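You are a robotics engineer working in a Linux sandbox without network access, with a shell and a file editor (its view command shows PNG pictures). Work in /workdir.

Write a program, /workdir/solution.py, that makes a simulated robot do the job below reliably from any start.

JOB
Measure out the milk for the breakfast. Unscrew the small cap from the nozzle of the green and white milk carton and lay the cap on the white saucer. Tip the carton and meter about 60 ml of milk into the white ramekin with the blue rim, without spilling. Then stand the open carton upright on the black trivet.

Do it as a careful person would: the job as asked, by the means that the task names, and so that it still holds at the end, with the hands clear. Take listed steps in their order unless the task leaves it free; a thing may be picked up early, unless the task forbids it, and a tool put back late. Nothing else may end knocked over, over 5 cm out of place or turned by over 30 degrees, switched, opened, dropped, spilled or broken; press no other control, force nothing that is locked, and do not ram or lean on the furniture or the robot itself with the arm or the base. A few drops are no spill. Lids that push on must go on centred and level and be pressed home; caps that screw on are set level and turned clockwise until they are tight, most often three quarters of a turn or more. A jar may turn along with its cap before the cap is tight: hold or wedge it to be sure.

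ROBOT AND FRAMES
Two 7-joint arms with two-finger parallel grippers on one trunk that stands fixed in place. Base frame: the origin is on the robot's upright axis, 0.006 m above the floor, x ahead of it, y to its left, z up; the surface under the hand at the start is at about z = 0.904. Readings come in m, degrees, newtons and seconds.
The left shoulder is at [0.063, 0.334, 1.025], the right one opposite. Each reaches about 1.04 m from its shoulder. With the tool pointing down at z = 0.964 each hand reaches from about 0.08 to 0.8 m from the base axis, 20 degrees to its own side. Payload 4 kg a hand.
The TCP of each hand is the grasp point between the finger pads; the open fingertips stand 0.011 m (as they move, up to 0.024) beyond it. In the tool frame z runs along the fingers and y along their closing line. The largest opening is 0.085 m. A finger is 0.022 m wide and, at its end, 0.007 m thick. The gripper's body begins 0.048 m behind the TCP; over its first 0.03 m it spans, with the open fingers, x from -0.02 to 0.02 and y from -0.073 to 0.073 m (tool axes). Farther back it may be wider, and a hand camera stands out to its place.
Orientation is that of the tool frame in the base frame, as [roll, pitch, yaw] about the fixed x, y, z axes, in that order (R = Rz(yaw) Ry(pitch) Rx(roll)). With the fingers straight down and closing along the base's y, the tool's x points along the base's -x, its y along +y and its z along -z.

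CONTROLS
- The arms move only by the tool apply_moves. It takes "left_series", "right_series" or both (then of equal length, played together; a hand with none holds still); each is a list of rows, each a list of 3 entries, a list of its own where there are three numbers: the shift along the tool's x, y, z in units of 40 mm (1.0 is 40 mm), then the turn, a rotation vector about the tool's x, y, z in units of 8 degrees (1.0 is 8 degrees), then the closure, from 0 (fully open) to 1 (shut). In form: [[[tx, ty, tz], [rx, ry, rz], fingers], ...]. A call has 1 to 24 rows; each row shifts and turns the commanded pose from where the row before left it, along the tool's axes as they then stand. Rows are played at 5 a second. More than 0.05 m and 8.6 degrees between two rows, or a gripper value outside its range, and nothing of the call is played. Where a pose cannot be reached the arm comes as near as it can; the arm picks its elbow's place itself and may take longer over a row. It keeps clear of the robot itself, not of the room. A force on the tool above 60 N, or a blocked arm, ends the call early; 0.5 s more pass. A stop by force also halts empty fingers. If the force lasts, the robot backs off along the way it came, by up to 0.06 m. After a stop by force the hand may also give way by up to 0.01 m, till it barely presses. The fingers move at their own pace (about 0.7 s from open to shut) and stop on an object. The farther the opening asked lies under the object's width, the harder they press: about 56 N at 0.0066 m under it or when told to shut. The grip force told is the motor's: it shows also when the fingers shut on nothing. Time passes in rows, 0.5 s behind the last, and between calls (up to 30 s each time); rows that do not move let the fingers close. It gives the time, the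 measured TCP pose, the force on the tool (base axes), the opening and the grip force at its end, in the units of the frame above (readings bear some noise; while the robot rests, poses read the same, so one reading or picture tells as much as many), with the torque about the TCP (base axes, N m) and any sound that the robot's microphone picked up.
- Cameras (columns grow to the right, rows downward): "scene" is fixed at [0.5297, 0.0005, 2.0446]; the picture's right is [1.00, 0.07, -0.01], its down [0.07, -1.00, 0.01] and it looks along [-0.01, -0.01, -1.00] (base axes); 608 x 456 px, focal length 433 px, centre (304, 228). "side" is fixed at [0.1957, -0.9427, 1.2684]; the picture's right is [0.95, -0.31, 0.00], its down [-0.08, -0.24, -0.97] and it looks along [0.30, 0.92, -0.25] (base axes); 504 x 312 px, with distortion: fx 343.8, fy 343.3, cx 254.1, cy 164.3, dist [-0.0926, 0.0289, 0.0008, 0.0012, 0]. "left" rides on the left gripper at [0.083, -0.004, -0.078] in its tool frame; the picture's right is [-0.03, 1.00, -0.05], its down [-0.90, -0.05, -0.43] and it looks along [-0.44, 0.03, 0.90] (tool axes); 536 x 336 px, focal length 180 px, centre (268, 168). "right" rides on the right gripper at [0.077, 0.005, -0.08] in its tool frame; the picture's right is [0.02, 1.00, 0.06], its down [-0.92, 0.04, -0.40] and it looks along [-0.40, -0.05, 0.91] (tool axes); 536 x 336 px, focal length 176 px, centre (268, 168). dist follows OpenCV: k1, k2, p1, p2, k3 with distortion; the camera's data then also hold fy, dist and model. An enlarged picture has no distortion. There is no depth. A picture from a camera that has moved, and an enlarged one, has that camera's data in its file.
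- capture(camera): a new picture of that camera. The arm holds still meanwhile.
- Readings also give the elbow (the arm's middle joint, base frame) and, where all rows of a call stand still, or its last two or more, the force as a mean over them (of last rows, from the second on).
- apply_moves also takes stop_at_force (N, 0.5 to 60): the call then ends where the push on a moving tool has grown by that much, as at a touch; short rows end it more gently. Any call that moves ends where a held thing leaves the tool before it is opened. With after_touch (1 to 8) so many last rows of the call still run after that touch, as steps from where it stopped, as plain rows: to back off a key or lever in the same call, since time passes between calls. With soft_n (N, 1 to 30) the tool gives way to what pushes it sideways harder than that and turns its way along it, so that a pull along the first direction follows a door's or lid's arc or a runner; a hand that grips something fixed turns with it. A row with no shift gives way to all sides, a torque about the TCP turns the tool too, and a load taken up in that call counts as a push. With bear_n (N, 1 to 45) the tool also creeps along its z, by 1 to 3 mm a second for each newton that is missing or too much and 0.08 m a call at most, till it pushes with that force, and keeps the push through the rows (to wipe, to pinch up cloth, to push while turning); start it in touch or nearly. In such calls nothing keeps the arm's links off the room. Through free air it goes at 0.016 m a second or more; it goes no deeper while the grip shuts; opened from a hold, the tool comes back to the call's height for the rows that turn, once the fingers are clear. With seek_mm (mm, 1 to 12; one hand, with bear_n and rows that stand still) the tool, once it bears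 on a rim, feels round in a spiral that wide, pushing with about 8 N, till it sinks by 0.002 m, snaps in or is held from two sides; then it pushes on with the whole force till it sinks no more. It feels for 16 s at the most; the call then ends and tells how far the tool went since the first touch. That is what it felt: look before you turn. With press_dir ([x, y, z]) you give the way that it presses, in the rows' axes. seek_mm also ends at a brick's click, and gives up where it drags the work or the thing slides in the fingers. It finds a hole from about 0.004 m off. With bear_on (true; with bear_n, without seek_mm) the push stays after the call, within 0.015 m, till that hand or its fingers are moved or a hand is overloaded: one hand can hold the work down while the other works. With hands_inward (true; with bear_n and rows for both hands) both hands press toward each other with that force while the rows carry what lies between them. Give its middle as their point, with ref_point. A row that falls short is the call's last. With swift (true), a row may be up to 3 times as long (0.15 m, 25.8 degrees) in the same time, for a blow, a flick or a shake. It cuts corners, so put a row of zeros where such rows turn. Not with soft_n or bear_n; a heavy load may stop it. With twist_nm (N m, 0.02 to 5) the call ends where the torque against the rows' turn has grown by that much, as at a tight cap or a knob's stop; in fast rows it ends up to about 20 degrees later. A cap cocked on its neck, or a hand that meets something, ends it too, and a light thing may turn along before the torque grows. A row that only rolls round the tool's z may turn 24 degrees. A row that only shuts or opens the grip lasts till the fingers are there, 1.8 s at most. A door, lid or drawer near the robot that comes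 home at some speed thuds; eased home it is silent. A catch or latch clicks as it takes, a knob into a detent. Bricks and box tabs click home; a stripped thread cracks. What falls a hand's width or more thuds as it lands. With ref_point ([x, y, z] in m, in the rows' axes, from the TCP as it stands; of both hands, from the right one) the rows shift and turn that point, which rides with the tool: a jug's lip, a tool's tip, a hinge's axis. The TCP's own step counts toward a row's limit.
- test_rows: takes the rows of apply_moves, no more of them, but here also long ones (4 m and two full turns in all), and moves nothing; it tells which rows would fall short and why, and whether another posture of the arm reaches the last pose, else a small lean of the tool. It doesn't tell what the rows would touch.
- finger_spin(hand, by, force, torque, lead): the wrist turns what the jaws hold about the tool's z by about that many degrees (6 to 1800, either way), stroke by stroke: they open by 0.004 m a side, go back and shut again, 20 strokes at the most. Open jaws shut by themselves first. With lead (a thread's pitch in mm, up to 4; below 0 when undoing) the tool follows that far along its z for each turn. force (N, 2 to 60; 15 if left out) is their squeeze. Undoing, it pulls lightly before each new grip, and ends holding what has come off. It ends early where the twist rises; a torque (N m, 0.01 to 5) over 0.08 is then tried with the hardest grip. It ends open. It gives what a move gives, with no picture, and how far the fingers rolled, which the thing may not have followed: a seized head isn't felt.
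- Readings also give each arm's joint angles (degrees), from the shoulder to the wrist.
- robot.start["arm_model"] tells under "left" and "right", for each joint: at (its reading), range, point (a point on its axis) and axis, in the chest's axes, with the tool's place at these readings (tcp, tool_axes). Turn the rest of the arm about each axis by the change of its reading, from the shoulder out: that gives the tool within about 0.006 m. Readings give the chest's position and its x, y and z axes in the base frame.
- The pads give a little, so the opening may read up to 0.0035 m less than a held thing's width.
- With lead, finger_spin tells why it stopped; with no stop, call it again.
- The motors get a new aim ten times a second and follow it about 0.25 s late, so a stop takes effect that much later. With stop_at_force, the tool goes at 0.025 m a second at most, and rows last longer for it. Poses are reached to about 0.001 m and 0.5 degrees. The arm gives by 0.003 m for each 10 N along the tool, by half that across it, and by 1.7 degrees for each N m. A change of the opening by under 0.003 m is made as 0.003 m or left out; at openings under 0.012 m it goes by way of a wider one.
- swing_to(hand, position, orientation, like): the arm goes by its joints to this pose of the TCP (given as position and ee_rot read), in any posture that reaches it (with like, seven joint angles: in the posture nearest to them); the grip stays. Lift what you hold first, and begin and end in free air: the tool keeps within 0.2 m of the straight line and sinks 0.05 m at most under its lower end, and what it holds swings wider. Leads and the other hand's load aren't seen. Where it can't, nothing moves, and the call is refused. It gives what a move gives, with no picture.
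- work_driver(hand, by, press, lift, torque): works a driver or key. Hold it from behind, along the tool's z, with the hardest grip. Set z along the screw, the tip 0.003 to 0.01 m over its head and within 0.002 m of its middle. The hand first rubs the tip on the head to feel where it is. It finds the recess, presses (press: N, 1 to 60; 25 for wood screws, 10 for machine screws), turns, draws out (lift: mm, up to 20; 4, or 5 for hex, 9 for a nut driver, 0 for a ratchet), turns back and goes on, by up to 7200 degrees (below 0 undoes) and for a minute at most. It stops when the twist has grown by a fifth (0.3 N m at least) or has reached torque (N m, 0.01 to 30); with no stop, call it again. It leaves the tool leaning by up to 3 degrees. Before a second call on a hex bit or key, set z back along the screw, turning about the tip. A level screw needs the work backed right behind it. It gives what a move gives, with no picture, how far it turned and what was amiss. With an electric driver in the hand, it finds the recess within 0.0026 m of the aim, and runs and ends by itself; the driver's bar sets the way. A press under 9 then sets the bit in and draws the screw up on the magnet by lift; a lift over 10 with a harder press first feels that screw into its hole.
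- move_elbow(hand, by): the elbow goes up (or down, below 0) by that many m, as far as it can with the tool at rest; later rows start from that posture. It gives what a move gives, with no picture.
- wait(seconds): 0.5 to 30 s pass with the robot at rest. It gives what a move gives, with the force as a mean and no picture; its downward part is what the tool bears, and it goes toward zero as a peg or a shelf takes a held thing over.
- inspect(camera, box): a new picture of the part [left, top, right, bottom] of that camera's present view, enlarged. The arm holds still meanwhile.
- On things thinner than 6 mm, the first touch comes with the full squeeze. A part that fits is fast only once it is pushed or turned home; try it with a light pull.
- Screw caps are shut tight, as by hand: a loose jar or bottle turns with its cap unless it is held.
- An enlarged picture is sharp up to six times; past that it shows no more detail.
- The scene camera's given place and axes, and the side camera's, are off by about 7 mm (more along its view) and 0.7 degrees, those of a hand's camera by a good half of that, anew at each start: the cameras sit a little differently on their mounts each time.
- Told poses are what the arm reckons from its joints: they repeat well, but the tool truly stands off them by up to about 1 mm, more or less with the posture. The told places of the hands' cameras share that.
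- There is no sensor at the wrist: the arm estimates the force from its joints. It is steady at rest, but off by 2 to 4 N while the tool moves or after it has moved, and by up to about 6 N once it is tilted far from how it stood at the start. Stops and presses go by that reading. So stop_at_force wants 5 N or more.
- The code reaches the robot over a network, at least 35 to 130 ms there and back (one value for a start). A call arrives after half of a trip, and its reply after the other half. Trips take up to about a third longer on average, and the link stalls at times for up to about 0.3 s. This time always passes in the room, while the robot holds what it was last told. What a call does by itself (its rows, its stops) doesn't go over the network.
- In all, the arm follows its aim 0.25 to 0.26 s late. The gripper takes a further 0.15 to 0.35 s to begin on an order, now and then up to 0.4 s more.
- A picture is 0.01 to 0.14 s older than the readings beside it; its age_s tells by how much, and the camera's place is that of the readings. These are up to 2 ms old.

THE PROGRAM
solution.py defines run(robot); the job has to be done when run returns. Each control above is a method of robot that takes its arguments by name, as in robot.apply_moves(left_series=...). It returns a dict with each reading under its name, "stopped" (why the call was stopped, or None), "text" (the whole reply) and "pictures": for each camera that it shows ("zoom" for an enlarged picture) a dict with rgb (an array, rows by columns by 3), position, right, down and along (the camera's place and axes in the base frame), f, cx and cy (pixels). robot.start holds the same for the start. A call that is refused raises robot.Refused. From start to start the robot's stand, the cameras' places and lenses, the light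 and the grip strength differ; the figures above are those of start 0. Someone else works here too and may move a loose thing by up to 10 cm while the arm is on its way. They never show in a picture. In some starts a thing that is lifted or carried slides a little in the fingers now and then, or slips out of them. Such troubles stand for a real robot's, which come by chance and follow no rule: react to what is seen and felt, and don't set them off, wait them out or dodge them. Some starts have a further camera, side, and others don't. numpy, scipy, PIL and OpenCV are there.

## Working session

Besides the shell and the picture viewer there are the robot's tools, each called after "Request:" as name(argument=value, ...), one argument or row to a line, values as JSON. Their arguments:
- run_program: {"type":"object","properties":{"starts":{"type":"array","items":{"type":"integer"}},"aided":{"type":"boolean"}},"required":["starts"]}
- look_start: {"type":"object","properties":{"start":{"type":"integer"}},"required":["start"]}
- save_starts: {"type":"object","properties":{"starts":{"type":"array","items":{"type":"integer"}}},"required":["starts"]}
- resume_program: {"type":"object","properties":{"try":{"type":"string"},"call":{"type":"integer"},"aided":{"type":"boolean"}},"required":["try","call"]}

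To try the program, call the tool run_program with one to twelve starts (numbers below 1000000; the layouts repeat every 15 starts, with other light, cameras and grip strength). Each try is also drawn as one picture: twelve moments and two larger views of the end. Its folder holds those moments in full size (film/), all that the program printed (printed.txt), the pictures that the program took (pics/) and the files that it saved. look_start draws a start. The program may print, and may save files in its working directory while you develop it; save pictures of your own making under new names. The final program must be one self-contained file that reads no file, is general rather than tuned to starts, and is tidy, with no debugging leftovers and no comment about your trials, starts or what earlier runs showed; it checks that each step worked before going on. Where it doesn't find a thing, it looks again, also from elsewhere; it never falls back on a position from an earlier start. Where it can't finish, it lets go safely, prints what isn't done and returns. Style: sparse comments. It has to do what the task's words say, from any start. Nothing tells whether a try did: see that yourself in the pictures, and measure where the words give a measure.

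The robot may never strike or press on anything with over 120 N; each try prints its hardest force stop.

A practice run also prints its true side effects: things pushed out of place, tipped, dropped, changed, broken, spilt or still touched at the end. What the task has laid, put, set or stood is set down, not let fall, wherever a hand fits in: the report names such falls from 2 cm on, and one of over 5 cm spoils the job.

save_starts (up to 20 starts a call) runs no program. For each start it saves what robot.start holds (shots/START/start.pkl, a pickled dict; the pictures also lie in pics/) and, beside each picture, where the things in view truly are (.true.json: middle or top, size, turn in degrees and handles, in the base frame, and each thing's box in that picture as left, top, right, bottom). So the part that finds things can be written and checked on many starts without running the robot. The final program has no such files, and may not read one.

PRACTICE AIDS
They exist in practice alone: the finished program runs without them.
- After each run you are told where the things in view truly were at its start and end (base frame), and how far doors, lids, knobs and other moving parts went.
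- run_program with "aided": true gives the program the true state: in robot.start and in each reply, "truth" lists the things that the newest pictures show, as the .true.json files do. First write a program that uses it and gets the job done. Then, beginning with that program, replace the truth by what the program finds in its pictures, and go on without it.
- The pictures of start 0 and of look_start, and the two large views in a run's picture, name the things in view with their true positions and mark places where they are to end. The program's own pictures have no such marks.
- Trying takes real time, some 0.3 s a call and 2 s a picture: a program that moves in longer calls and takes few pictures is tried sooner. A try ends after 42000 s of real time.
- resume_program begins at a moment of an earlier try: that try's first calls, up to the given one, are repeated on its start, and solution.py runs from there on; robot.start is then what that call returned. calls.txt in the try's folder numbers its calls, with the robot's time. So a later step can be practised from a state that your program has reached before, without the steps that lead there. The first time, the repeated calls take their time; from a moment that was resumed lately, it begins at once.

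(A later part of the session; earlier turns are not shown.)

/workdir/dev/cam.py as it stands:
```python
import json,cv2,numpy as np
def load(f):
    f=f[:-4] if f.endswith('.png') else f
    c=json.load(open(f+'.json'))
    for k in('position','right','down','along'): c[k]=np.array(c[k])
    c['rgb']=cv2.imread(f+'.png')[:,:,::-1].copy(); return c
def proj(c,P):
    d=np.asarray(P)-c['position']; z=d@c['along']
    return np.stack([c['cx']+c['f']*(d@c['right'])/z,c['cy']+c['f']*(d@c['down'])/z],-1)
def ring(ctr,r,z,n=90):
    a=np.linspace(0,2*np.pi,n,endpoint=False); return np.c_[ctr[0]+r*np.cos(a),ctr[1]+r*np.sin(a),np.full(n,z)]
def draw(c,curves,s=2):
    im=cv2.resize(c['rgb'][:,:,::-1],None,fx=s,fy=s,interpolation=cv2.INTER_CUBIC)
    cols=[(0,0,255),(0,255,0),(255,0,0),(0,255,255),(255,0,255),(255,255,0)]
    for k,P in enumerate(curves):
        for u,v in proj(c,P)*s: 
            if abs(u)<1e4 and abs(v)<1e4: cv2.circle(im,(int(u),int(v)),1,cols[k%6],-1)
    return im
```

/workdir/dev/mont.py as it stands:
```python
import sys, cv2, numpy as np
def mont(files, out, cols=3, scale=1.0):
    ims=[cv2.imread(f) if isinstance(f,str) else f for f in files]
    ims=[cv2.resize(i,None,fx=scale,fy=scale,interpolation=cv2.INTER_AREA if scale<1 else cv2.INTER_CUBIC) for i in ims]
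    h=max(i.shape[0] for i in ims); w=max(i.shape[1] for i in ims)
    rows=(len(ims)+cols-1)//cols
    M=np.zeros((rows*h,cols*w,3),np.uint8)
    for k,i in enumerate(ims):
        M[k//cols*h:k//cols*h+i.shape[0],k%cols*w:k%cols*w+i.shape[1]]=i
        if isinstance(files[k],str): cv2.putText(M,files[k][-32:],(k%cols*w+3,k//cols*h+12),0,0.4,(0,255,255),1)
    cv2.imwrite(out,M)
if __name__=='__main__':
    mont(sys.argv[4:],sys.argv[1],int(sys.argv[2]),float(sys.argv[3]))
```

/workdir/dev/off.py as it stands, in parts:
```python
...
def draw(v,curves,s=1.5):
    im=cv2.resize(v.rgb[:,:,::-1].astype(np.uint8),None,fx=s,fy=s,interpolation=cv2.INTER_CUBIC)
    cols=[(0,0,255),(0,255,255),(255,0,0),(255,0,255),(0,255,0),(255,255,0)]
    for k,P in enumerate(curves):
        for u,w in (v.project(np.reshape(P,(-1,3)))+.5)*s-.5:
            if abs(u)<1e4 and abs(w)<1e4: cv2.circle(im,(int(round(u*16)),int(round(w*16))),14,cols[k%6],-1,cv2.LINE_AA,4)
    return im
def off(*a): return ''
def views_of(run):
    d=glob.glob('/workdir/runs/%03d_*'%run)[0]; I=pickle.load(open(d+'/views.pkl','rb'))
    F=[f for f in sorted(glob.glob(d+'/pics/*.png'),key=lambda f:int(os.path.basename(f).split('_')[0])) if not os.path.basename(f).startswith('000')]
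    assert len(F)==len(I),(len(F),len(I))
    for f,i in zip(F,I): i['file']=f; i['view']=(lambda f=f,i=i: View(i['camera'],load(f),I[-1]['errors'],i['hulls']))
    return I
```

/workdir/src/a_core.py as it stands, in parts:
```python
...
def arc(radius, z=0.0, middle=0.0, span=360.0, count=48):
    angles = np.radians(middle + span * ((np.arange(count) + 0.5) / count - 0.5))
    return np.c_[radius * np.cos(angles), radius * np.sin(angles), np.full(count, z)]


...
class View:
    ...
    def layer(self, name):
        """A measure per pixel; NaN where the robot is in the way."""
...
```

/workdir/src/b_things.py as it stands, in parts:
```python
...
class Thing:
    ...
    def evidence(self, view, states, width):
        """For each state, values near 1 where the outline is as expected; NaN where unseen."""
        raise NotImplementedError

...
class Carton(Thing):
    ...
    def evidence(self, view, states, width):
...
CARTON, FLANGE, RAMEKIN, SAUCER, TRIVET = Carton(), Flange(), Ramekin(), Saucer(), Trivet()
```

```bash
cd /workdir && cat src/b_things.py src/d_rig.py
```

```text
# ---------------------------------------------------------------- the things and how to see them

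def rings(view, states, radius, z=0.0, span=360.0, facing=0.0, count=48):
    """One arc for each state, centred on the camera's side (facing 0) or the far side (180)."""
    toward = view.place - states[:, :3]
    angles = np.arctan2(toward[:, 1:2], toward[:, :1]) + np.radians(
        facing + span * ((np.arange(count) + 0.5) / count - 0.5))
    radius = np.reshape(radius, (-1, 1))
    return states[:, None, :3] + np.stack(
        [radius * np.cos(angles), radius * np.sin(angles), np.full(angles.shape, z)], -1)


def evenness(ring):
    return np.exp(-((ring - np.roll(ring, 1, axis=-1)) / 0.06) ** 2)


def disc_mean(image, radius):
    disc = cv2.getStructuringElement(cv2.MORPH_ELLIPSE, (2 * radius + 1,) * 2).astype(np.float32)
    return cv2.filter2D(np.nan_to_num(image).astype(np.float32), -1, disc / disc.sum())


class Thing:
    """A state is x, y, z of the thing's top centre, and its radius or yaw."""
    name = ""
    height = reach = fourth = 0.0
    slack = (0.012, 0.012, 0.0, 0.0)
    enough = 0.5

    def evidence(self, view, states, width):
        """For each state, values near 1 where the outline is as expected; NaN where unseen."""
        raise NotImplementedError

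    def likelihood(self, view, grid):
        states = np.c_[grid.reshape(-1, 3), np.full(grid[..., 0].size, self.fourth)].astype(np.float32)
        parts = [np.nan_to_num(self.evidence(view, part, 0.004)).mean(1) for part in np.array_split(states, 20)]
        return np.concatenate(parts).reshape(grid.shape[:2])

    def first_guesses(self, point):
        return np.array([[*point, self.fourth]])

    def score(self, views, states, width):
        return sum(np.nan_to_num(self.evidence(view, states, width)).mean(1) for view in views)

    def refine(self, views, state, slack=None):
        slack = np.array(self.slack if slack is None else slack, float)
        moves = np.array(list(itertools.product(*[np.linspace(-s, s, 5 if i < 2 else 3) if s else [0]
                                                  for i, s in enumerate(slack)])))
        moves = moves[np.argsort(np.abs(moves[:, :3]).sum(1), kind="stable")]
        for shrink in 0.6 ** np.arange(8):
            states = state + moves * shrink
            state = states[self.score(views, states, max(0.0005, 0.4 * slack[0] * shrink)).argmax()]
        return state

    def quality(self, views, state):
        """The mean evidence, and the share of the outline in sight, summed over the views."""
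        values = np.array([self.evidence(view, state[None], 0.0018)[0] for view in views])
        seen = np.isfinite(values)
        return np.nansum(values) / max(seen.sum(), 1), seen.mean(1).sum()

    def candidates(self, views, counter, count=4):
        grid = plan_grid(counter + self.height, 0.005, x=(0.3, 0.95))
        chart = sum(self.likelihood(view, grid) for view in views)
        states = []
        for _ in range(count):
            point = grid[np.unravel_index(chart.argmax(), chart.shape)]
            chart[np.linalg.norm(grid - point, axis=-1) < 0.05] = -np.inf
            guesses = self.first_guesses(point)
            states.append(self.refine(views, guesses[self.score(views, guesses, 0.004).argmax()]))
        return sorted(states, key=lambda state: -self.score(views, state[None], 0.0012)[0])


class Carton(Thing):
    """The state is the centre of the nozzle's white flange and the yaw of the long side."""
    name = "carton"
    height, reach, enough = 0.1773, 0.065, 0.45
    slack = (0.008, 0.008, 0.002, 6.0)
    half = np.array([0.0458, 0.0295])
    roof, ear, lip, cap_top = -0.0007, 0.0273, 0.0107, 0.0137
    flange, nozzle, cap = 0.016, 0.0103, 0.012

    def likelihood(self, view, grid):
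        green = view.sample("green", grid)
        return 1.5 * disc_mean(green, 7) - disc_mean(green, 14)

    def first_guesses(self, point):
        return np.array([[*(point + shift), yaw] for yaw in range(-90, 90, 10)
                         for shift in lattice(steps(0.018, 0.006), steps(0.018, 0.006), [0])])

    def evidence(self, view, states, width):
        length, breadth = self.half
        axes = Rotation.from_rotvec(np.radians(states[:, 3:]) * UP).as_matrix()

        def line(a, b, count):
            points = np.linspace(a, b, count + 2)[1:-1] + UP * self.roof
            return view.edge("green", states[:, None, :3] + points @ axes.transpose(0, 2, 1), width, 0.6)

        parts = []
        for s in (1, -1):
            first, last, tip = (s * length, -s * breadth, 0), (s * length, s * breadth, 0), (s * length, 0, -self.ear)
            ear_in_sight = ((view.place - states[:, :3]) * axes[:, :, 0]).sum(1, keepdims=True) * s > length
            parts.append(np.where(ear_in_sight, np.hstack([line(first, tip, 5), line(tip, last, 5)]),
                                  line(first, last, 10)))
            parts.append(line(last, (-s * length, s * breadth, 0), 18))
        parts.append(view.edge("green", rings(view, states, self.flange, span=200, count=20),
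                               min(width, 0.002), -0.6))
        return np.hstack(parts)

    def corners(self):
        return lattice((-1, 1), (-1, 1), (-self.height, self.roof)) * (*self.half, 1)


class Flange(Carton):
    """The white ring under the cap alone, which fixes the cap's axis."""
    slack = (0.003, 0.003, 0.0015, 0.0)

    def evidence(self, view, states, width):
        return view.edge("green", rings(view, states, self.flange, span=220), width, -0.6)


class Ramekin(Thing):
    name = "ramekin"
    height, reach, fourth, enough = 0.062, 0.06, 0.0422, 0.5
    slack = (0.006, 0.006, 0.0, 0.0)
    wall, band, depth = 0.0035, 0.0068, 0.0512

    def evidence(self, view, states, width):
        radius, narrow = states[:, 3], min(width, 0.002)
        return np.hstack([
            view.edge("light", rings(view, states, radius, span=190, facing=180, count=24), narrow, 0.35),
            view.edge("light", rings(view, states, radius - self.wall, count=24), narrow, -0.2),
            view.edge("blue", rings(view, states, radius, -0.0006, span=140, count=18), narrow, -0.15),
            view.edge("blue", rings(view, states, radius, -self.band, span=140, count=18), narrow, 0.15)])


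class Saucer(Thing):
    name = "saucer"
    height, reach, fourth, enough = 0.019, 0.09, 0.0745, 0.65
    slack = (0.008, 0.008, 0.0, 0.0015)

    def evidence(self, view, states, width):
        rim = view.edge("light", rings(view, states, states[:, 3]), width + 0.001, 0.4)
        return rim * evenness(view.sample("light", rings(view, states, 0.6 * states[:, 3])))


class Trivet(Thing):
    name = "trivet"
    height, reach, fourth, enough = 0.017, 0.11, 0.085, 0.45
    slack = (0.004, 0.004, 0.0, 0.002)

    def likelihood(self, view, grid):
        """How far the brightness slopes agree in their direction, as they do across bars."""
        fine = cv2.resize(grid, None, fx=2, fy=2)
        light, valid = grain(view, fine, 4)
        du, dv = np.gradient(blur(light, 0.8))
        doubled = (du + 1j * dv) ** 2 / (du ** 2 + dv ** 2 + 0.012 ** 2) * valid
        inner, outer = (disc_mean(doubled.real, r) + 1j * disc_mean(doubled.imag, r) for r in (30, 60))
        return np.abs(inner - outer)[::2, ::2]

    def first_guesses(self, point):
        return np.array([[*(point + shift), radius] for radius in np.arange(0.073, 0.101, 0.003)
                         for shift in lattice(steps(0.027, 0.003), steps(0.027, 0.003), [0])])

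    def evidence(self, view, states, width):
        """The outer hoop is even all round, unlike the speckled counter and the bars."""
        bars, hoop, beside = (view.sample("light", rings(view, states, states[:, 3] + gap, count=60))
                              for gap in (-0.02, 0, 0.014))
        plain = np.fmax(*(np.nanmean(evenness(ring), 1, keepdims=True) for ring in (bars, beside)))
        return evenness(hoop) + 0.3 * np.tanh((beside - hoop) / 0.2) - 0.2 - 2 * np.fmax(plain - 0.55, 0)


CARTON, FLANGE, RAMEKIN, SAUCER, TRIVET = Carton(), Flange(), Ramekin(), Saucer(), Trivet()


# ---------------------------------------------------------------- the robot

WRIST = 0.31
ARM_SPAN = 0.705


def eased(count):
    """Shares of a way, with short first and last steps and none longer than 1 / count."""
    strides = np.r_[0.35, np.ones(count - 1), 0.65, 0.2] if count > 1 else np.array([0.7, 0.3])
    return np.cumsum(strides) / strides.sum()


class Rig:
    """Moves and pictures in the base frame."""

    def __init__(self, robot):
        self.robot, self.now = robot, robot.start
        self.closure = dict.fromkeys(HANDS, 0.0)
        self.errors = {camera: np.zeros(6) for camera in (*HANDS, "scene")}
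        self.shoulder = {hand: np.add(robot.start["chest position"], robot.start["arm_model"][hand]["point"][1])
                         for hand in HANDS}
        self.first_pose = {hand: self.pose(hand) for hand in HANDS}

    def pose(self, hand):
        return (np.array(self.now[hand + "_position"], float),
                Rotation.from_euler("xyz", self.now[hand + "_ee_rot"], degrees=True).as_matrix())

    def opening(self, hand):
        return self.now[hand + "_gripper_width"]

    def squeeze(self, hand):
        return self.now[hand + "_grasp_force"]

    def act(self, control, **arguments):
        self.now = getattr(self.robot, control)(**arguments)
        return self.now["stopped"]

    def rows(self, hand, poses):
        poses = [self.pose(hand), *poses]
        return [[(axes.T @ (next_place - place) / 0.04).tolist(),
                 (Rotation.from_matrix(axes.T @ next_axes).as_rotvec(degrees=True) / 8).tolist(),
                 self.closure[hand]]
                for (place, axes), (next_place, next_axes) in zip(poses, poses[1:])]

    def reaches(self, hand, poses):
        try:
            return "every row is in reach" in self.robot.test_rows(**{hand + "_series": self.rows(hand, poses)})["text"]
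        except self.robot.Refused:
            return False

    def follow(self, hand, poses, **options):
        """Plays the poses; returns why it stopped short, or None."""
        for part in np.array_split(np.arange(len(poses)), -(-len(poses) // 24)):
            part = [poses[i] for i in part]
            stopped = self.act("apply_moves", **{hand + "_series": self.rows(hand, part)}, **options)
            if stopped:
                return stopped
            (place, axes), (goal, goal_axes) = self.pose(hand), part[-1]
            if np.linalg.norm(place - goal) > 0.012 or Rotation.from_matrix(axes.T @ goal_axes).magnitude() > 0.04:
                return "out of reach"
        return None

    def move(self, hand, goal, goal_axes=None, stride=0.03, **options):
        place, axes = self.pose(hand)
        swivel = Rotation.from_matrix((axes if goal_axes is None else goal_axes) @ axes.T).as_rotvec(degrees=True)
        count = int(max(np.linalg.norm(goal - place) / stride, np.linalg.norm(swivel) / 6)) + 1
        return self.follow(hand, [(place + (goal - place) * share, turn(swivel, share) @ axes)
                                  for share in eased(count)], **options)

    def shift(self, hand, by, **options):
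        return self.move(hand, self.pose(hand)[0] + by, **options)

    def overhead(self, place, yaw):
        """The right tool pointing down, leaning outward as far as the reach demands."""
        outward = heading(bearing(place - self.shoulder["right"]))
        for lean in np.arange(0, 45, 0.25):
            axes = turn(np.cross(outward, UP), lean) @ pointing_down(yaw)
            if np.linalg.norm(place - WRIST * axes[:, 2] - self.shoulder["right"]) < ARM_SPAN:
                break
        return axes

    def right_yaw(self):
        """The right tool's yaw, counted through the range of its last joint: about -350 to 0."""
        place, axes = self.pose("right")
        by_joint = self.now["right_joint angles"][6] - 180 + bearing(place - self.shoulder["right"])
        return by_joint + wrap(bearing(np.cross(axes[:, 1], UP) - axes[:, 0]) - by_joint)

    def hover(self, goal, yaw=None, stride=0.03, **options):
        """Moves the right tool in a line, fingers down."""
        (place, axes), start = self.pose("right"), self.right_yaw()
        yaw = start if yaw is None else yaw
        leans = [Rotation.from_matrix(tool @ pointing_down(angle).T).as_rotvec(degrees=True)
                 for tool, angle in ((axes, start), (self.overhead(goal, yaw), yaw))]
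        angle = abs(yaw - start) + np.linalg.norm(leans[1] - leans[0])
        count = int(max(np.linalg.norm(goal - place) / stride, angle / 6)) + 1
        return self.follow("right", [
            (place + (goal - place) * share,
             turn(leans[0] + (leans[1] - leans[0]) * share, 1) @ pointing_down(start + (yaw - start) * share))
            for share in eased(count)], **options)

    def swing(self, hand, places, axes, like):
        """Goes by the joints to the first of the places that the robot accepts."""
        for place in places:
            try:
                return self.act("swing_to", hand=hand, position=list(map(float, place)), like=like,
                                orientation=Rotation.from_matrix(axes).as_euler("xyz", degrees=True).tolist())
            except self.robot.Refused:
                continue
        return "no way there"

    def jaws(self, hand, opening):
        self.closure[hand] = float(np.clip(1 - opening / JAWS_OPEN, 0, 1))
        self.act("apply_moves", **{hand + "_series": [[[0, 0, 0], [0, 0, 0], self.closure[hand]]] * 3})

    def hulls(self, camera):
        hulls = []
        for hand in HANDS:
            place, axes = self.pose(hand)
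            half = self.opening(hand) / 2
            parts = [lattice((-0.04, 0.04), (-0.04, 0.04), (-0.14, -0.075, -0.06)),
                     lattice((-0.02, 0.02), (-0.04, 0.04), (-0.07, -0.042))]
            for side in (-1, 1):
                parts.append(lattice((-0.012, 0.012), side * (half + np.array([-0.002, 0.016])), (-0.04, 0.024)))
                parts.append(lattice((-0.021, 0.021), side * (half + np.array([-0.008, 0.036])), (-0.09, -0.06, -0.022)))
            if hand != camera:
                parts.append(lattice((0.03, 0.135), (-0.035, 0.035), (-0.17, -0.065)))
                wrist, elbow = place - WRIST * axes[:, 2], np.array(self.now[hand + "_elbow"])
                hulls += [limb(self.shoulder[hand], elbow, 0.06), limb(elbow, wrist, 0.06),
                          limb(wrist, place - 0.11 * axes[:, 2], 0.052)]
            hulls += [place + part @ axes.T for part in parts]
        return hulls

    def viewpoint(self, camera):
        """The camera as it stands now, with the start's picture as a placeholder."""
        view = View(camera, self.robot.start["pictures"][camera], self.errors, self.hulls(camera))
        if camera in HANDS:
            (place, axes), (first_place, first_axes) = self.pose(camera), self.first_pose[camera]
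            view.carry(first_place, axes @ first_axes.T, place)
        return view

    def look(self, camera, points=None, hulls=()):
        """A picture, enlarged around the points if given; None if they are hardly in sight."""
        if points is None:
            picture = self.robot.capture(camera=camera)["pictures"][camera]
        else:
            view = self.viewpoint(camera)
            view.hulls += hulls
            in_sight = np.isfinite(view.sample("light", points))
            if in_sight.mean() < 0.15:
                return None
            pixels, size = view.project(points[view.local(points)[:, 2] > 0.01]), view.rgb.shape[1::-1]
            box = np.r_[np.clip(pixels.min(0) - 8, 0, size), np.clip(pixels.max(0) + 8, 0, size)]
            picture = self.robot.inspect(camera=camera, box=[int(edge) for edge in box])["pictures"]["zoom"]
        return View(camera, picture, self.errors, [*self.hulls(camera), *hulls])
```

```bash
cd /workdir && cat src/e_job.py src/z_dev.py dev/off.py
```

```text
# ---------------------------------------------------------------- the job

NOMINAL_COUNTER = 0.91
GRIP_BELOW_FLANGE = 0.063
GRIP_BEFORE_AXIS = 0.015
TCP_OVER_CAP = 0.0152
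CAP_HEIGHT = 0.011
CARRY_CLEARANCE = 0.058
TRAVEL_HEIGHT = 0.25
ALL_CAMERAS = ("scene", *HANDS)


def require(stopped, doing):
    if stopped:
        raise Trouble(f"{doing}: {stopped}")


class Job:
    def __init__(self, robot):
        self.rig = Rig(robot)
        self.counter = NOMINAL_COUNTER
        self.states = {}
        self.in_hand = None
        self.left_to_do = ["unscrew the cap", "lay the cap on the saucer",
                           "meter 60 ml into the ramekin", "stand the carton on the trivet"]

    def above(self, point, height):
        return at_height(point, self.counter + height)

    # ---- seeing

    def carton_pose(self):
        """The flange's centre and the carton's axes."""
        if self.in_hand is None:
            return self.states[CARTON][:3], turn(UP, self.states[CARTON][3])
        (place, axes), (offset, twist) = self.rig.pose("left"), self.in_hand
        return place + axes @ offset, axes @ twist

    def look(self, cameras, points=None, past_carton=True):
        hulls = []
        if past_carton and CARTON in self.states:
            flange, axes = self.carton_pose()
            hulls = [flange + CARTON.corners() @ axes.T]
        views = [self.rig.look(camera, points, hulls) for camera in cameras]
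        return [view for view in views if view is not None]

    def confirm(self, thing, state, cameras):
        """Looks closely where the thing is expected, and notes its place if it is there."""
        around = state[:3] + np.vstack([arc(thing.reach), arc(0.6 * thing.reach, -0.01)])
        views = self.look(cameras, around, thing is not CARTON)
        if not views:
            return False
        state = thing.refine(views, state)
        quality, seen = thing.quality(views, state)
        log("confirm", thing.name, [v.camera for v in views], state, "q %.2f seen %.2f" % (quality, seen), off(thing, state))  #DEV
        if quality < thing.enough or seen < 0.3:
            return False
        self.states[thing] = state
        return True

    def search(self, thing):
        views = self.look(ALL_CAMERAS, past_carton=thing is not CARTON)
        tried = []
        for group in (views, *([view] for view in views)):
            for state in thing.candidates(group, self.counter)[:3 if len(group) > 1 else 2]:
                if all(apart(state, other) > 0.015 for other in tried):
                    if self.confirm(thing, state, ALL_CAMERAS):
                        return True
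                    tried.append(state)
        return False

    def locate(self, thing, cameras=ALL_CAMERAS):
        if thing in self.states and self.confirm(thing, self.states[thing], cameras):
            return self.states[thing]
        if self.search(thing):
            return self.states[thing]
        raise Trouble(f"the {thing.name} is not to be seen")

    def survey(self):
        rig = self.rig
        views = [rig.viewpoint(camera) for camera in ALL_CAMERAS]
        require(rig.swing("right", [self.above(p, 0.29) for p in ((0.42, -0.42), (0.38, -0.48))],
                          pointing_down(-250), [-20, 18, -10, 60, 5, 105, -60]), "readying the right hand")
        require(rig.swing("left", [self.above(p, 0.3) for p in ((0.46, 0.06), (0.5, 0.12))],
                          pointing_level(-10), [48, 12, -24, 137, -63, -79, 31]), "readying the left hand")
        views += self.look(ALL_CAMERAS)
        counter = calibrate(views, rig.errors, self.counter)
        if counter is None:
            raise Trouble("the cameras do not agree on the counter")
        self.counter = counter
        for thing in (CARTON, SAUCER, TRIVET, RAMEKIN):
            self.locate(thing)

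    # ---- the carton

    def grip_pose(self, back=0.0, up=0.0):
        *flange, yaw = self.states[CARTON]
        yaw = wrap(yaw + 30, 180) - 30
        return flange - (GRIP_BEFORE_AXIS + back) * heading(yaw) + (up - GRIP_BELOW_FLANGE) * UP, pointing_level(yaw)

    def carton_stayed(self, cameras):
        before = self.states[CARTON]
        now = self.locate(CARTON, cameras)
        return apart(before, now) < 0.007 and abs(wrap(now[3] - before[3], 180)) < 6

    def take_carton(self):
        rig = self.rig
        for _ in range(6):
            require(rig.move("left", *self.grip_pose(0.075, 0.125)), "nearing the carton")
            if not self.carton_stayed(HANDS):
                continue
            stopped = rig.move("left", *self.grip_pose(0.045), stride=0.018)
            if not stopped and self.carton_stayed(HANDS):
                stopped = rig.move("left", *self.grip_pose(), stride=0.01)
                if not stopped and self.close_on_carton():
                    return
                rig.jaws("left", JAWS_OPEN)
            place, axes = rig.pose("left")
            rig.move("left", self.above(place - 0.03 * axes[:, 2], 0.24))
        raise Trouble("the carton could not be gripped")

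    def close_on_carton(self):
        """Closes in small steps up to a firm but gentle squeeze."""
        rig = self.rig
        for opening in (0.066, *np.arange(0.059, 0.048, -0.0032)):
            rig.jaws("left", opening)
            if rig.squeeze("left") > 12:
                return True
        return False

    def holds_carton(self):
        return self.rig.squeeze("left") > 4

    # ---- the cap

    def holds_cap(self):
        return 0.008 < self.rig.opening("right") < 0.033 and self.rig.squeeze("right") > 4

    def aim_at_flange(self):
        self.locate(CARTON, HANDS)
        state = self.states[CARTON]
        views = self.look(HANDS, state[:3] + np.vstack([arc(0.022, -0.003), arc(0.015, 0.016)]), False)
        finer = FLANGE.refine(views, state)
        log("flange", finer, FLANGE.quality(views, finer), off(CARTON, finer), finer[2] - self.counter)  #DEV
        if FLANGE.quality(views, finer)[0] > 0.5 and np.linalg.norm(finer - state) < 0.005:
            state = finer
        place, axes = self.rig.pose("left")
        self.in_hand = axes.T @ (state[:3] - place), pointing_level(0).T
        return state[:3]

    def unscrew(self):
        rig = self.rig
        rig.jaws("right", 0.042)
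        for _ in range(4):
            flange = self.carton_pose()[0]
            require(rig.hover(flange + 0.06 * UP, -250), "reaching over the cap")
            grip = self.aim_at_flange() + (CARTON.cap_top + TCP_OVER_CAP) * UP
            require(rig.move("right", grip + 0.016 * UP, pointing_down(-250)), "reaching the cap")
            if rig.move("right", grip, pointing_down(-250), stride=0.005, stop_at_force=8):
                continue
            rig.act("finger_spin", hand="right", by=-1080, force=20, torque=2.0, lead=-3)
            if self.holds_cap():
                rig.closure["right"] = 1 - (rig.opening("right") - 0.005) / JAWS_OPEN
                stopped = rig.shift("right", 0.014 * UP, stride=0.005, stop_at_force=10)
                if not stopped and self.holds_cap():
                    return
            rig.jaws("right", 0.042)
        raise Trouble("the cap does not come off")

    def lay_cap(self):
        rig = self.rig
        flange = self.carton_pose()[0]
        for _ in range(4):
            rig.hover(self.above(rig.pose("right")[0], TRAVEL_HEIGHT))
            saucer = self.locate(SAUCER)
            yaw = -90 if saucer[1] > flange[1] - 0.03 else -285
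            require(rig.hover(self.above(saucer, TRAVEL_HEIGHT - 0.01), yaw), "carrying the cap")
            require(rig.hover(self.above(saucer, 0.12), yaw), "lowering the cap")
            if apart(saucer, self.locate(SAUCER, ("right",))) > 0.02:
                continue
            saucer = self.states[SAUCER]
            require(rig.hover(self.above(saucer, 0.052), yaw, stride=0.02), "lowering the cap")
            rig.hover(self.above(saucer, 0.026), yaw, stride=0.002, stop_at_force=5)
            rig.shift("right", 0.001 * UP)
            rig.jaws("right", 0.04)
            rig.hover(self.above(saucer, 0.1), yaw, stride=0.015)
            self.look(("right",), saucer[:3] + arc(0.08))
            rig.hover(self.above(saucer, TRAVEL_HEIGHT), yaw)
            return

    def park_right(self):
        rig = self.rig
        flange = self.carton_pose()[0]
        if rig.pose("right")[0][1] > flange[1] - 0.1:
            rig.hover(self.above(flange + (0.03, -0.12, 0), TRAVEL_HEIGHT), -180)
        require(rig.hover(self.above((0.28, -0.6), 0.3), -270), "clearing the right hand")

    # ---- the end

    def stand_carton(self):
        rig = self.rig
        for _ in range(4):
            trivet = self.locate(TRIVET)
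            yaw = np.clip(bearing(trivet[:3] - rig.shoulder["left"]) - 8, -50, -35)
            require(rig.move("left", *self.hand_for(self.above(trivet, CARTON.height + CARRY_CLEARANCE), turn(UP, yaw)),
                             stride=0.025), "carrying the carton")
            if apart(trivet, self.locate(TRIVET)) > 0.015:
                continue
            trivet = self.states[TRIVET]
            self.check_hold()
            place, axes = self.hand_for(trivet[:3] + CARTON.height * UP, turn(UP, yaw))
            rig.move("left", place + 0.012 * UP, axes, stride=0.012)
            rig.move("left", place - 0.008 * UP, axes, stride=0.002, stop_at_force=6)
            rig.jaws("left", JAWS_OPEN)
            self.states[CARTON] = np.r_[self.carton_pose()[0], yaw]
            self.in_hand = None
            rig.shift("left", -0.06 * axes[:, 2] + 0.01 * UP, stride=0.015)
            rig.shift("left", -0.04 * axes[:, 2] + 0.12 * UP)
            self.locate(CARTON)
            return

    def hand_for(self, flange, carton_axes):
        offset, twist = self.in_hand
        axes = carton_axes @ twist.T
        return flange - axes @ offset, axes

    def check_hold(self):
        """Finds anew how the carton sits between the fingers."""
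        flange, carton_axes = self.carton_pose()
        place, axes = self.rig.pose("left")
        top = lattice((-0.055, 0.055), (-0.036, 0.036), (-0.04, 0.0, 0.022))
        view = self.rig.look("left", flange + top @ carton_axes.T)
        best = (-np.inf,)
        state, pitch = np.zeros(4), 0.0
        for step in (6, 3, 1.5, 0.7):
            for trial in pitch + step * np.array([0, -1, 1]):
                tilted = carton_axes @ turn((0, 1, 0), trial)
                upright = [copy.copy(view).carry(place, tilted.T, carton_axes.T @ (place - flange))]
                found = CARTON.refine(upright, state, (step / 2000,) * 3 + (0,))
                score = CARTON.score(upright, found[None], 0.0005)[0]
                if score > best[0]:
                    best = score, trial, found, tilted, CARTON.quality(upright, found)[0]
            _, pitch, state, tilted, quality = best
        log("hold", state, pitch, quality, self.in_hand[0], held_truth(self))  #DEV

    def lift_carton(self):
        rig = self.rig
        self.check_hold()
        require(rig.shift("left", CARRY_CLEARANCE * UP, stride=0.012), "lifting the carton")
        self.check_hold()

    def pour(self):
        ramekin = self.locate(RAMEKIN)
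        require(self.rig.move("left", *self.hand_for(self.above(ramekin[:3] + (0, -0.12, 0), CARTON.height + CARRY_CLEARANCE), turn(UP, 15)), stride=0.025), "carrying the carton")
        self.locate(RAMEKIN)
        self.check_hold()


def run(robot):
    warnings.simplefilter("ignore")
    job = Job(robot)
    try:
        job.survey()
        job.take_carton()
        job.unscrew()
        job.lay_cap()
        job.park_right()
        job.lift_carton()
        job.pour()
        job.stand_carton()
    except (Trouble, robot.Refused) as trouble:
        print("TROUBLE", trouble)
        job.look(ALL_CAMERAS)  #DEV


import time as _time, pickle as _pickle, sys as _sys
np.set_printoptions(suppress=True, precision=4, linewidth=220)
_D = dict(truth={}, views=[], t0=_time.time(), f=open("log.txt", "w"), n=0)
def log(*a): print(*a, file=_D["f"], flush=True)
_N = {"carton": "shelf stable milk carton", "ramekin": "blue-rimmed ramekin", "cap": "lid"}
def off(thing, state):
    t = _D["truth"].get(_N.get(thing.name, thing.name))
    return "" if not t else "off %s" % np.round((state[:2] - t["centre"][:2]) * 1000, 1)
def held_truth(job):
    t = _D["truth"].get(_N["carton"])
    if not t: return ""
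    p, R = job.rig.pose("left"); return "true centre in tool %s tilt %s" % (R.T @ (t["centre"] - p), t["tilt"])
class _Spy:
    def __init__(s, robot): s._r = robot; s.start = robot.start; s.Refused = robot.Refused; s._note(robot.start)
    def _note(s, r):
        for t in r.get("truth", []):
            o = _D["truth"].get(t["name"])
            if o and t["name"] not in ("eggshell",) and apart(o["centre"], t["centre"]) > 0.004: log("   TRUTH moved", t["name"], o["centre"], o.get("yaw"), "->", t["centre"], t.get("yaw"), t.get("tilt"))
            _D["truth"][t["name"]] = t
    def __getattr__(s, name):
        def call(**kw):
            t = _time.time(); _D["n"] += 1
            try: r = getattr(s._r, name)(**kw)
            except s.Refused as e: log("REFUSED", name, e); raise
            s._note(r)
            if name == "test_rows": log("test", r["text"][:200])
            if "time" in r:
                h = kw.get("hand") or ("right" if "right_series" in kw else "left")
                f = _sys._getframe(1)
                while f.f_back and isinstance(f.f_locals.get("self"), Rig): f = f.f_back
                extra = [l for l in r["text"].split("\n") if not l.startswith(("left", "right", "chest", "time"))]
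                log("#%d %s %s t%.1f (%.0fs)" % (_D["n"], f.f_code.co_name, h[0], r["time"], _time.time() - t), np.array(r[h + "_position"]), "F", r[h + "_contact_force"], "w", r[h + "_gripper_width"], r[h + "_grasp_force"], np.round(r[h + "_joint angles"]).astype(int), *extra)
            return r
        return call
_look = Rig.look
def _logged_look(self, camera, points=None, hulls=()):
    v = _look(self, camera, points, hulls)
    if v is not None:
        f = _sys._getframe(1); names = []; info = {}
        while f:
            names.append(f.f_code.co_name); me = f.f_locals.get("self")
            if "thing" in f.f_locals: info.setdefault("thing", f.f_locals["thing"].name); info.setdefault("state", f.f_locals.get("state"))
            if isinstance(me, Job): info.update(counter=me.counter, states={k.name: s for k, s in me.states.items()}, in_hand=me.in_hand)
            f = f.f_back
        _D["views"].append(dict(info, camera=camera, zoom=points is not None, hulls=v.hulls, errors=dict(self.errors), stack=names[:6], truth=dict(_D["truth"]), now={k: x for k, x in self.now.items() if k not in ("pictures", "truth", "text", "arm_model")}))
    return v
Rig.look = _logged_look
_run = run
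def run(robot):
    try: _run(_Spy(robot))
    finally:
        _pickle.dump(_D["views"], open("views.pkl", "wb")); print("real %.0f s, %d pictures" % (_time.time() - _D["t0"], len(_D["views"])))
import sys,glob,json,time,os,pickle
sys.path.insert(0,'/workdir/dev')
from mont import mont
from cam import load
import kin
for _f in sorted(glob.glob('/workdir/src/[a-y]_*.py')): exec(compile(open(_f).read(),_f,'exec'))
np.set_printoptions(suppress=True,precision=4,linewidth=200); warnings.simplefilter('ignore')
def log(*a): print(*a)
def noerr(): return {c:np.zeros(6) for c in('left','right','scene')}
def draw(v,curves,s=1.5):
    im=cv2.resize(v.rgb[:,:,::-1].astype(np.uint8),None,fx=s,fy=s,interpolation=cv2.INTER_CUBIC)
    cols=[(0,0,255),(0,255,255),(255,0,0),(255,0,255),(0,255,0),(255,255,0)]
    for k,P in enumerate(curves):
        for u,w in (v.project(np.reshape(P,(-1,3)))+.5)*s-.5:
            if abs(u)<1e4 and abs(w)<1e4: cv2.circle(im,(int(round(u*16)),int(round(w*16))),14,cols[k%6],-1,cv2.LINE_AA,4)
    return im
def off(*a): return ''
def views_of(run):
    d=glob.glob('/workdir/runs/%03d_*'%run)[0]; I=pickle.load(open(d+'/views.pkl','rb'))
    F=[f for f in sorted(glob.glob(d+'/pics/*.png'),key=lambda f:int(os.path.basename(f).split('_')[0])) if not os.path.basename(f).startswith('000')]
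    assert len(F)==len(I),(len(F),len(I))
    for f,i in zip(F,I): i['file']=f; i['view']=(lambda f=f,i=i: View(i['camera'],load(f),I[-1]['errors'],i['hulls']))
    return I
```

```bash
cd /workdir && python3 - <<'E'
import re
s=open('dev/off.py').read()
s=s.replace("def views_of(run):\n    d=glob.glob('/workdir/runs/%03d_*'%run)[0];","def views_of(run,start=None):\n    d=glob.glob('/workdir/runs/%03d_%s'%(run,'*' if start is None else 'start%d'%start))[0];")
open('dev/off.py','w').write(s)
E
cat dev/mont.py dev/cam.py; nproc; free -g; ls runs; python3 - <<'E'
exec(open('/workdir/dev/off.py').read())
I=views_of(9,7)
for k,i in enumerate(I): print(k,os.path.basename(i['file']),i['camera'],i.get('thing'),i.get('state'),i['stack'][1:5])
E
```

```text
import sys, cv2, numpy as np
def mont(files, out, cols=3, scale=1.0):
    ims=[cv2.imread(f) if isinstance(f,str) else f for f in files]
    ims=[cv2.resize(i,None,fx=scale,fy=scale,interpolation=cv2.INTER_AREA if scale<1 else cv2.INTER_CUBIC) for i in ims]
    h=max(i.shape[0] for i in ims); w=max(i.shape[1] for i in ims)
    rows=(len(ims)+cols-1)//cols
    M=np.zeros((rows*h,cols*w,3),np.uint8)
    for k,i in enumerate(ims):
        M[k//cols*h:k//cols*h+i.shape[0],k%cols*w:k%cols*w+i.shape[1]]=i
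        if isinstance(files[k],str): cv2.putText(M,files[k][-32:],(k%cols*w+3,k//cols*h+12),0,0.4,(0,255,255),1)
    cv2.imwrite(out,M)
if __name__=='__main__':
    mont(sys.argv[4:],sys.argv[1],int(sys.argv[2]),float(sys.argv[3]))
import json,cv2,numpy as np
def load(f):
    f=f[:-4] if f.endswith('.png') else f
    c=json.load(open(f+'.json'))
    for k in('position','right','down','along'): c[k]=np.array(c[k])
    c['rgb']=cv2.imread(f+'.png')[:,:,::-1].copy(); return c
def proj(c,P):
    d=np.asarray(P)-c['position']; z=d@c['along']
    return np.stack([c['cx']+c['f']*(d@c['right'])/z,c['cy']+c['f']*(d@c['down'])/z],-1)
def ring(ctr,r,z,n=90):
    a=np.linspace(0,2*np.pi,n,endpoint=False); return np.c_[ctr[0]+r*np.cos(a),ctr[1]+r*np.sin(a),np.full(n,z)]
def draw(c,curves,s=2):
    im=cv2.resize(c['rgb'][:,:,::-1],None,fx=s,fy=s,interpolation=cv2.INTER_CUBIC)
    cols=[(0,0,255),(0,255,0),(255,0,0),(0,255,255),(255,0,255),(255,255,0)]
    for k,P in enumerate(curves):
        for u,v in proj(c,P)*s: 
            if abs(u)<1e4 and abs(v)<1e4: cv2.circle(im,(int(u),int(v)),1,cols[k%6],-1)
    return im
2
               total        used        free      shared  buff/cache   available
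Mem:               3           0           3           0           0           3
Swap:              0           0           0
002_start0
003_start0
004_start0
005_start0
006_start0
007_start0
008_start10
009_start10
009_start13
009_start7
0 005_scene.png scene None None ['survey', 'run', 'run', '<module>']
1 006_left.png left None None ['survey', 'run', 'run', '<module>']
2 007_right.png right None None ['survey', 'run', 'run', '<module>']
3 008_scene.png scene carton None ['search', 'locate', 'survey', 'run']
4 009_left.png left carton None ['search', 'locate', 'survey', 'run']
5 010_right.png right carton None ['search', 'locate', 'survey', 'run']
6 011_zoom.png scene carton [ 0.5315 -0.091   1.0847  5.9734] ['confirm', 'search', 'locate', 'survey']
7 012_scene.png scene saucer None ['search', 'locate', 'survey', 'run']
8 013_left.png left saucer None ['search', 'locate', 'survey', 'run']
9 014_right.png right saucer None ['search', 'locate', 'survey', 'run']
10 015_zoom.png scene saucer [ 0.4804 -0.2814  0.9229  0.0756] ['confirm', 'search', 'locate', 'survey']
11 016_zoom.png right saucer [ 0.4804 -0.2814  0.9229  0.0756] ['confirm', 'search', 'locate', 'survey']
12 017_scene.png scene trivet None ['search', 'locate', 'survey', 'run']
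13 018_left.png left trivet None ['search', 'locate', 'survey', 'run']
14 019_right.png right trivet None ['search', 'locate', 'survey', 'run']
15 020_zoom.png scene trivet [0.6901 0.0301 0.9209 0.0889] ['confirm', 'search', 'locate', 'survey']
16 021_zoom.png left trivet [0.6901 0.0301 0.9209 0.0889] ['confirm', 'search', 'locate', 'survey']
17 022_zoom.png right trivet [0.6901 0.0301 0.9209 0.0889] ['confirm', 'search', 'locate', 'survey']
18 023_scene.png scene ramekin None ['search', 'locate', 'survey', 'run']
19 024_left.png left ramekin None ['search', 'locate', 'survey', 'run']
20 025_right.png right ramekin None ['search', 'locate', 'survey', 'run']
21 026_zoom.png scene ramekin [0.5803 0.2944 0.9659 0.0422] ['confirm', 'search', 'locate', 'survey']
22 028_zoom.png left carton [ 0.5322 -0.0887  1.0889  6.583 ] ['confirm', 'locate', 'carton_stayed', 'take_carton']
23 031_zoom.png left carton [ 0.5247 -0.0932  1.0859  6.9376] ['confirm', 'locate', 'carton_stayed', 'take_carton']
24 033_zoom.png left carton [ 0.5269 -0.0941  1.085   5.1322] ['confirm', 'locate', 'carton_stayed', 'take_carton']
25 042_zoom.png left carton [ 0.5316 -0.0933  1.0821  6.7012] ['confirm', 'locate', 'aim_at_flange', 'unscrew']
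26 043_zoom.png right carton [ 0.5316 -0.0933  1.0821  6.7012] ['confirm', 'locate', 'aim_at_flange', 'unscrew']
27 044_zoom.png left None None ['aim_at_flange', 'unscrew', 'run', 'run']
28 045_zoom.png right None None ['aim_at_flange', 'unscrew', 'run', 'run']
29 052_zoom.png right saucer [ 0.4804 -0.2804  0.9229  0.0747] ['confirm', 'locate', 'lay_cap', 'run']
30 059_zoom.png right saucer [ 0.4807 -0.2813  0.9229  0.0746] ['confirm', 'locate', 'lay_cap', 'run']
31 066_zoom.png right None None ['lay_cap', 'run', 'run', '<module>']
32 070_zoom.png left None None ['lift_carton', 'run', 'run', '<module>']
33 073_zoom.png left None None ['lift_carton', 'run', 'run', '<module>']
34 074_zoom.png scene ramekin [0.5807 0.2947 0.9659 0.0422] ['confirm', 'locate', 'pour', 'run']
35 075_zoom.png left ramekin [0.5807 0.2947 0.9659 0.0422] ['confirm', 'locate', 'pour', 'run']
36 076_scene.png scene ramekin None ['search', 'locate', 'pour', 'run']
37 077_left.png left ramekin None ['search', 'locate', 'pour', 'run']
38 078_right.png right ramekin None ['search', 'locate', 'pour', 'run']
39 079_zoom.png scene ramekin [0.5808 0.2946 0.9659 0.0422] ['confirm', 'search', 'locate', 'pour']
40 080_zoom.png left ramekin [0.5808 0.2946 0.9659 0.0422] ['confirm', 'search', 'locate', 'pour']
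41 081_zoom.png scene ramekin [ 0.8117 -0.5354  0.9659  0.0422] ['confirm', 'search', 'locate', 'pour']
42 082_zoom.png left ramekin [ 0.8117 -0.5354  0.9659  0.0422] ['confirm', 'search', 'locate', 'pour']
43 083_zoom.png right ramekin [ 0.8117 -0.5354  0.9659  0.0422] ['confirm', 'search', 'locate', 'pour']
44 084_zoom.png scene ramekin [ 0.7389 -0.4248  0.9659  0.0422] ['confirm', 'search', 'locate', 'pour']
45 085_zoom.png left ramekin [ 0.7389 -0.4248  0.9659  0.0422] ['confirm', 'search', 'locate', 'pour']
46 086_zoom.png right ramekin [ 0.7389 -0.4248  0.9659  0.0422] ['confirm', 'search', 'locate', 'pour']
47 087_zoom.png scene ramekin [ 0.7817 -0.469   0.9659  0.0422] ['confirm', 'search', 'locate', 'pour']
48 088_zoom.png left ramekin [ 0.7817 -0.469   0.9659  0.0422] ['confirm', 'search', 'locate', 'pour']
49 089_zoom.png right ramekin [ 0.7817 -0.469   0.9659  0.0422] ['confirm', 'search', 'locate', 'pour']
50 090_zoom.png scene ramekin [ 0.7169 -0.4382  0.9659  0.0422] ['confirm', 'search', 'locate', 'pour']
51 091_zoom.png left ramekin [ 0.7169 -0.4382  0.9659  0.0422] ['confirm', 'search', 'locate', 'pour']
52 092_zoom.png right ramekin [ 0.7169 -0.4382  0.9659  0.0422] ['confirm', 'search', 'locate', 'pour']
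53 093_zoom.png scene ramekin [ 0.7292 -0.5291  0.9659  0.0422] ['confirm', 'search', 'locate', 'pour']
54 094_zoom.png left ramekin [ 0.7292 -0.5291  0.9659  0.0422] ['confirm', 'search', 'locate', 'pour']
55 095_zoom.png right ramekin [ 0.7292 -0.5291  0.9659  0.0422] ['confirm', 'search', 'locate', 'pour']
56 096_scene.png scene None None ['run', 'run', '<module>', '_run_code']
57 097_left.png left None None ['run', 'run', '<module>', '_run_code']
58 098_right.png right None None ['run', 'run', '<module>', '_run_code']
```

```bash
cd /workdir && python3 - <<'E'
exec(open('/workdir/dev/off.py').read())
I=views_of(9,7)
ims=[]
for k in (21,34,35,19,37,36):
    i=I[k]; v=i['view'](); st=np.array([0.5807,0.2947,0.9659,0.0422])
    e=RAMEKIN.evidence(v,st[None],0.0018)[0]
    print(k,[np.round(np.nanmean(x),2) for x in np.split(e,[24,48,66])],[np.isfinite(x).sum() for x in np.split(e,[24,48,66])])
    im=draw(v,[st[:3]+arc(0.0422,count=24)],1)
    hid=np.isnan(v.layer('light')); im[hid]=im[hid]*0.7+np.array([0,0,60])
    ims.append(im)
mont(ims,'dev/o.png',3,1)
E
```

```text
21 [np.float32(0.98), np.float32(0.87), np.float32(-0.81), np.float32(0.78)] [np.int64(24), np.int64(24), np.int64(18), np.int64(18)]
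34 [np.float32(0.99), np.float32(0.84), np.float32(-0.81), np.float32(0.78)] [np.int64(24), np.int64(24), np.int64(18), np.int64(18)]
35 [np.float32(0.96), np.float32(0.09), np.float32(0.98), np.float32(1.0)] [np.int64(20), np.int64(24), np.int64(18), np.int64(18)]
19 [np.float32(nan), np.float32(nan), np.float32(nan), np.float32(nan)] [np.int64(0), np.int64(0), np.int64(0), np.int64(0)]
37 [np.float32(0.94), np.float32(-0.64), np.float32(0.83), np.float32(0.99)] [np.int64(20), np.int64(22), np.int64(18), np.int64(18)]
36 [np.float32(0.96), np.float32(0.85), np.float32(-0.59), np.float32(0.62)] [np.int64(24), np.int64(24), np.int64(18), np.int64(18)]
```

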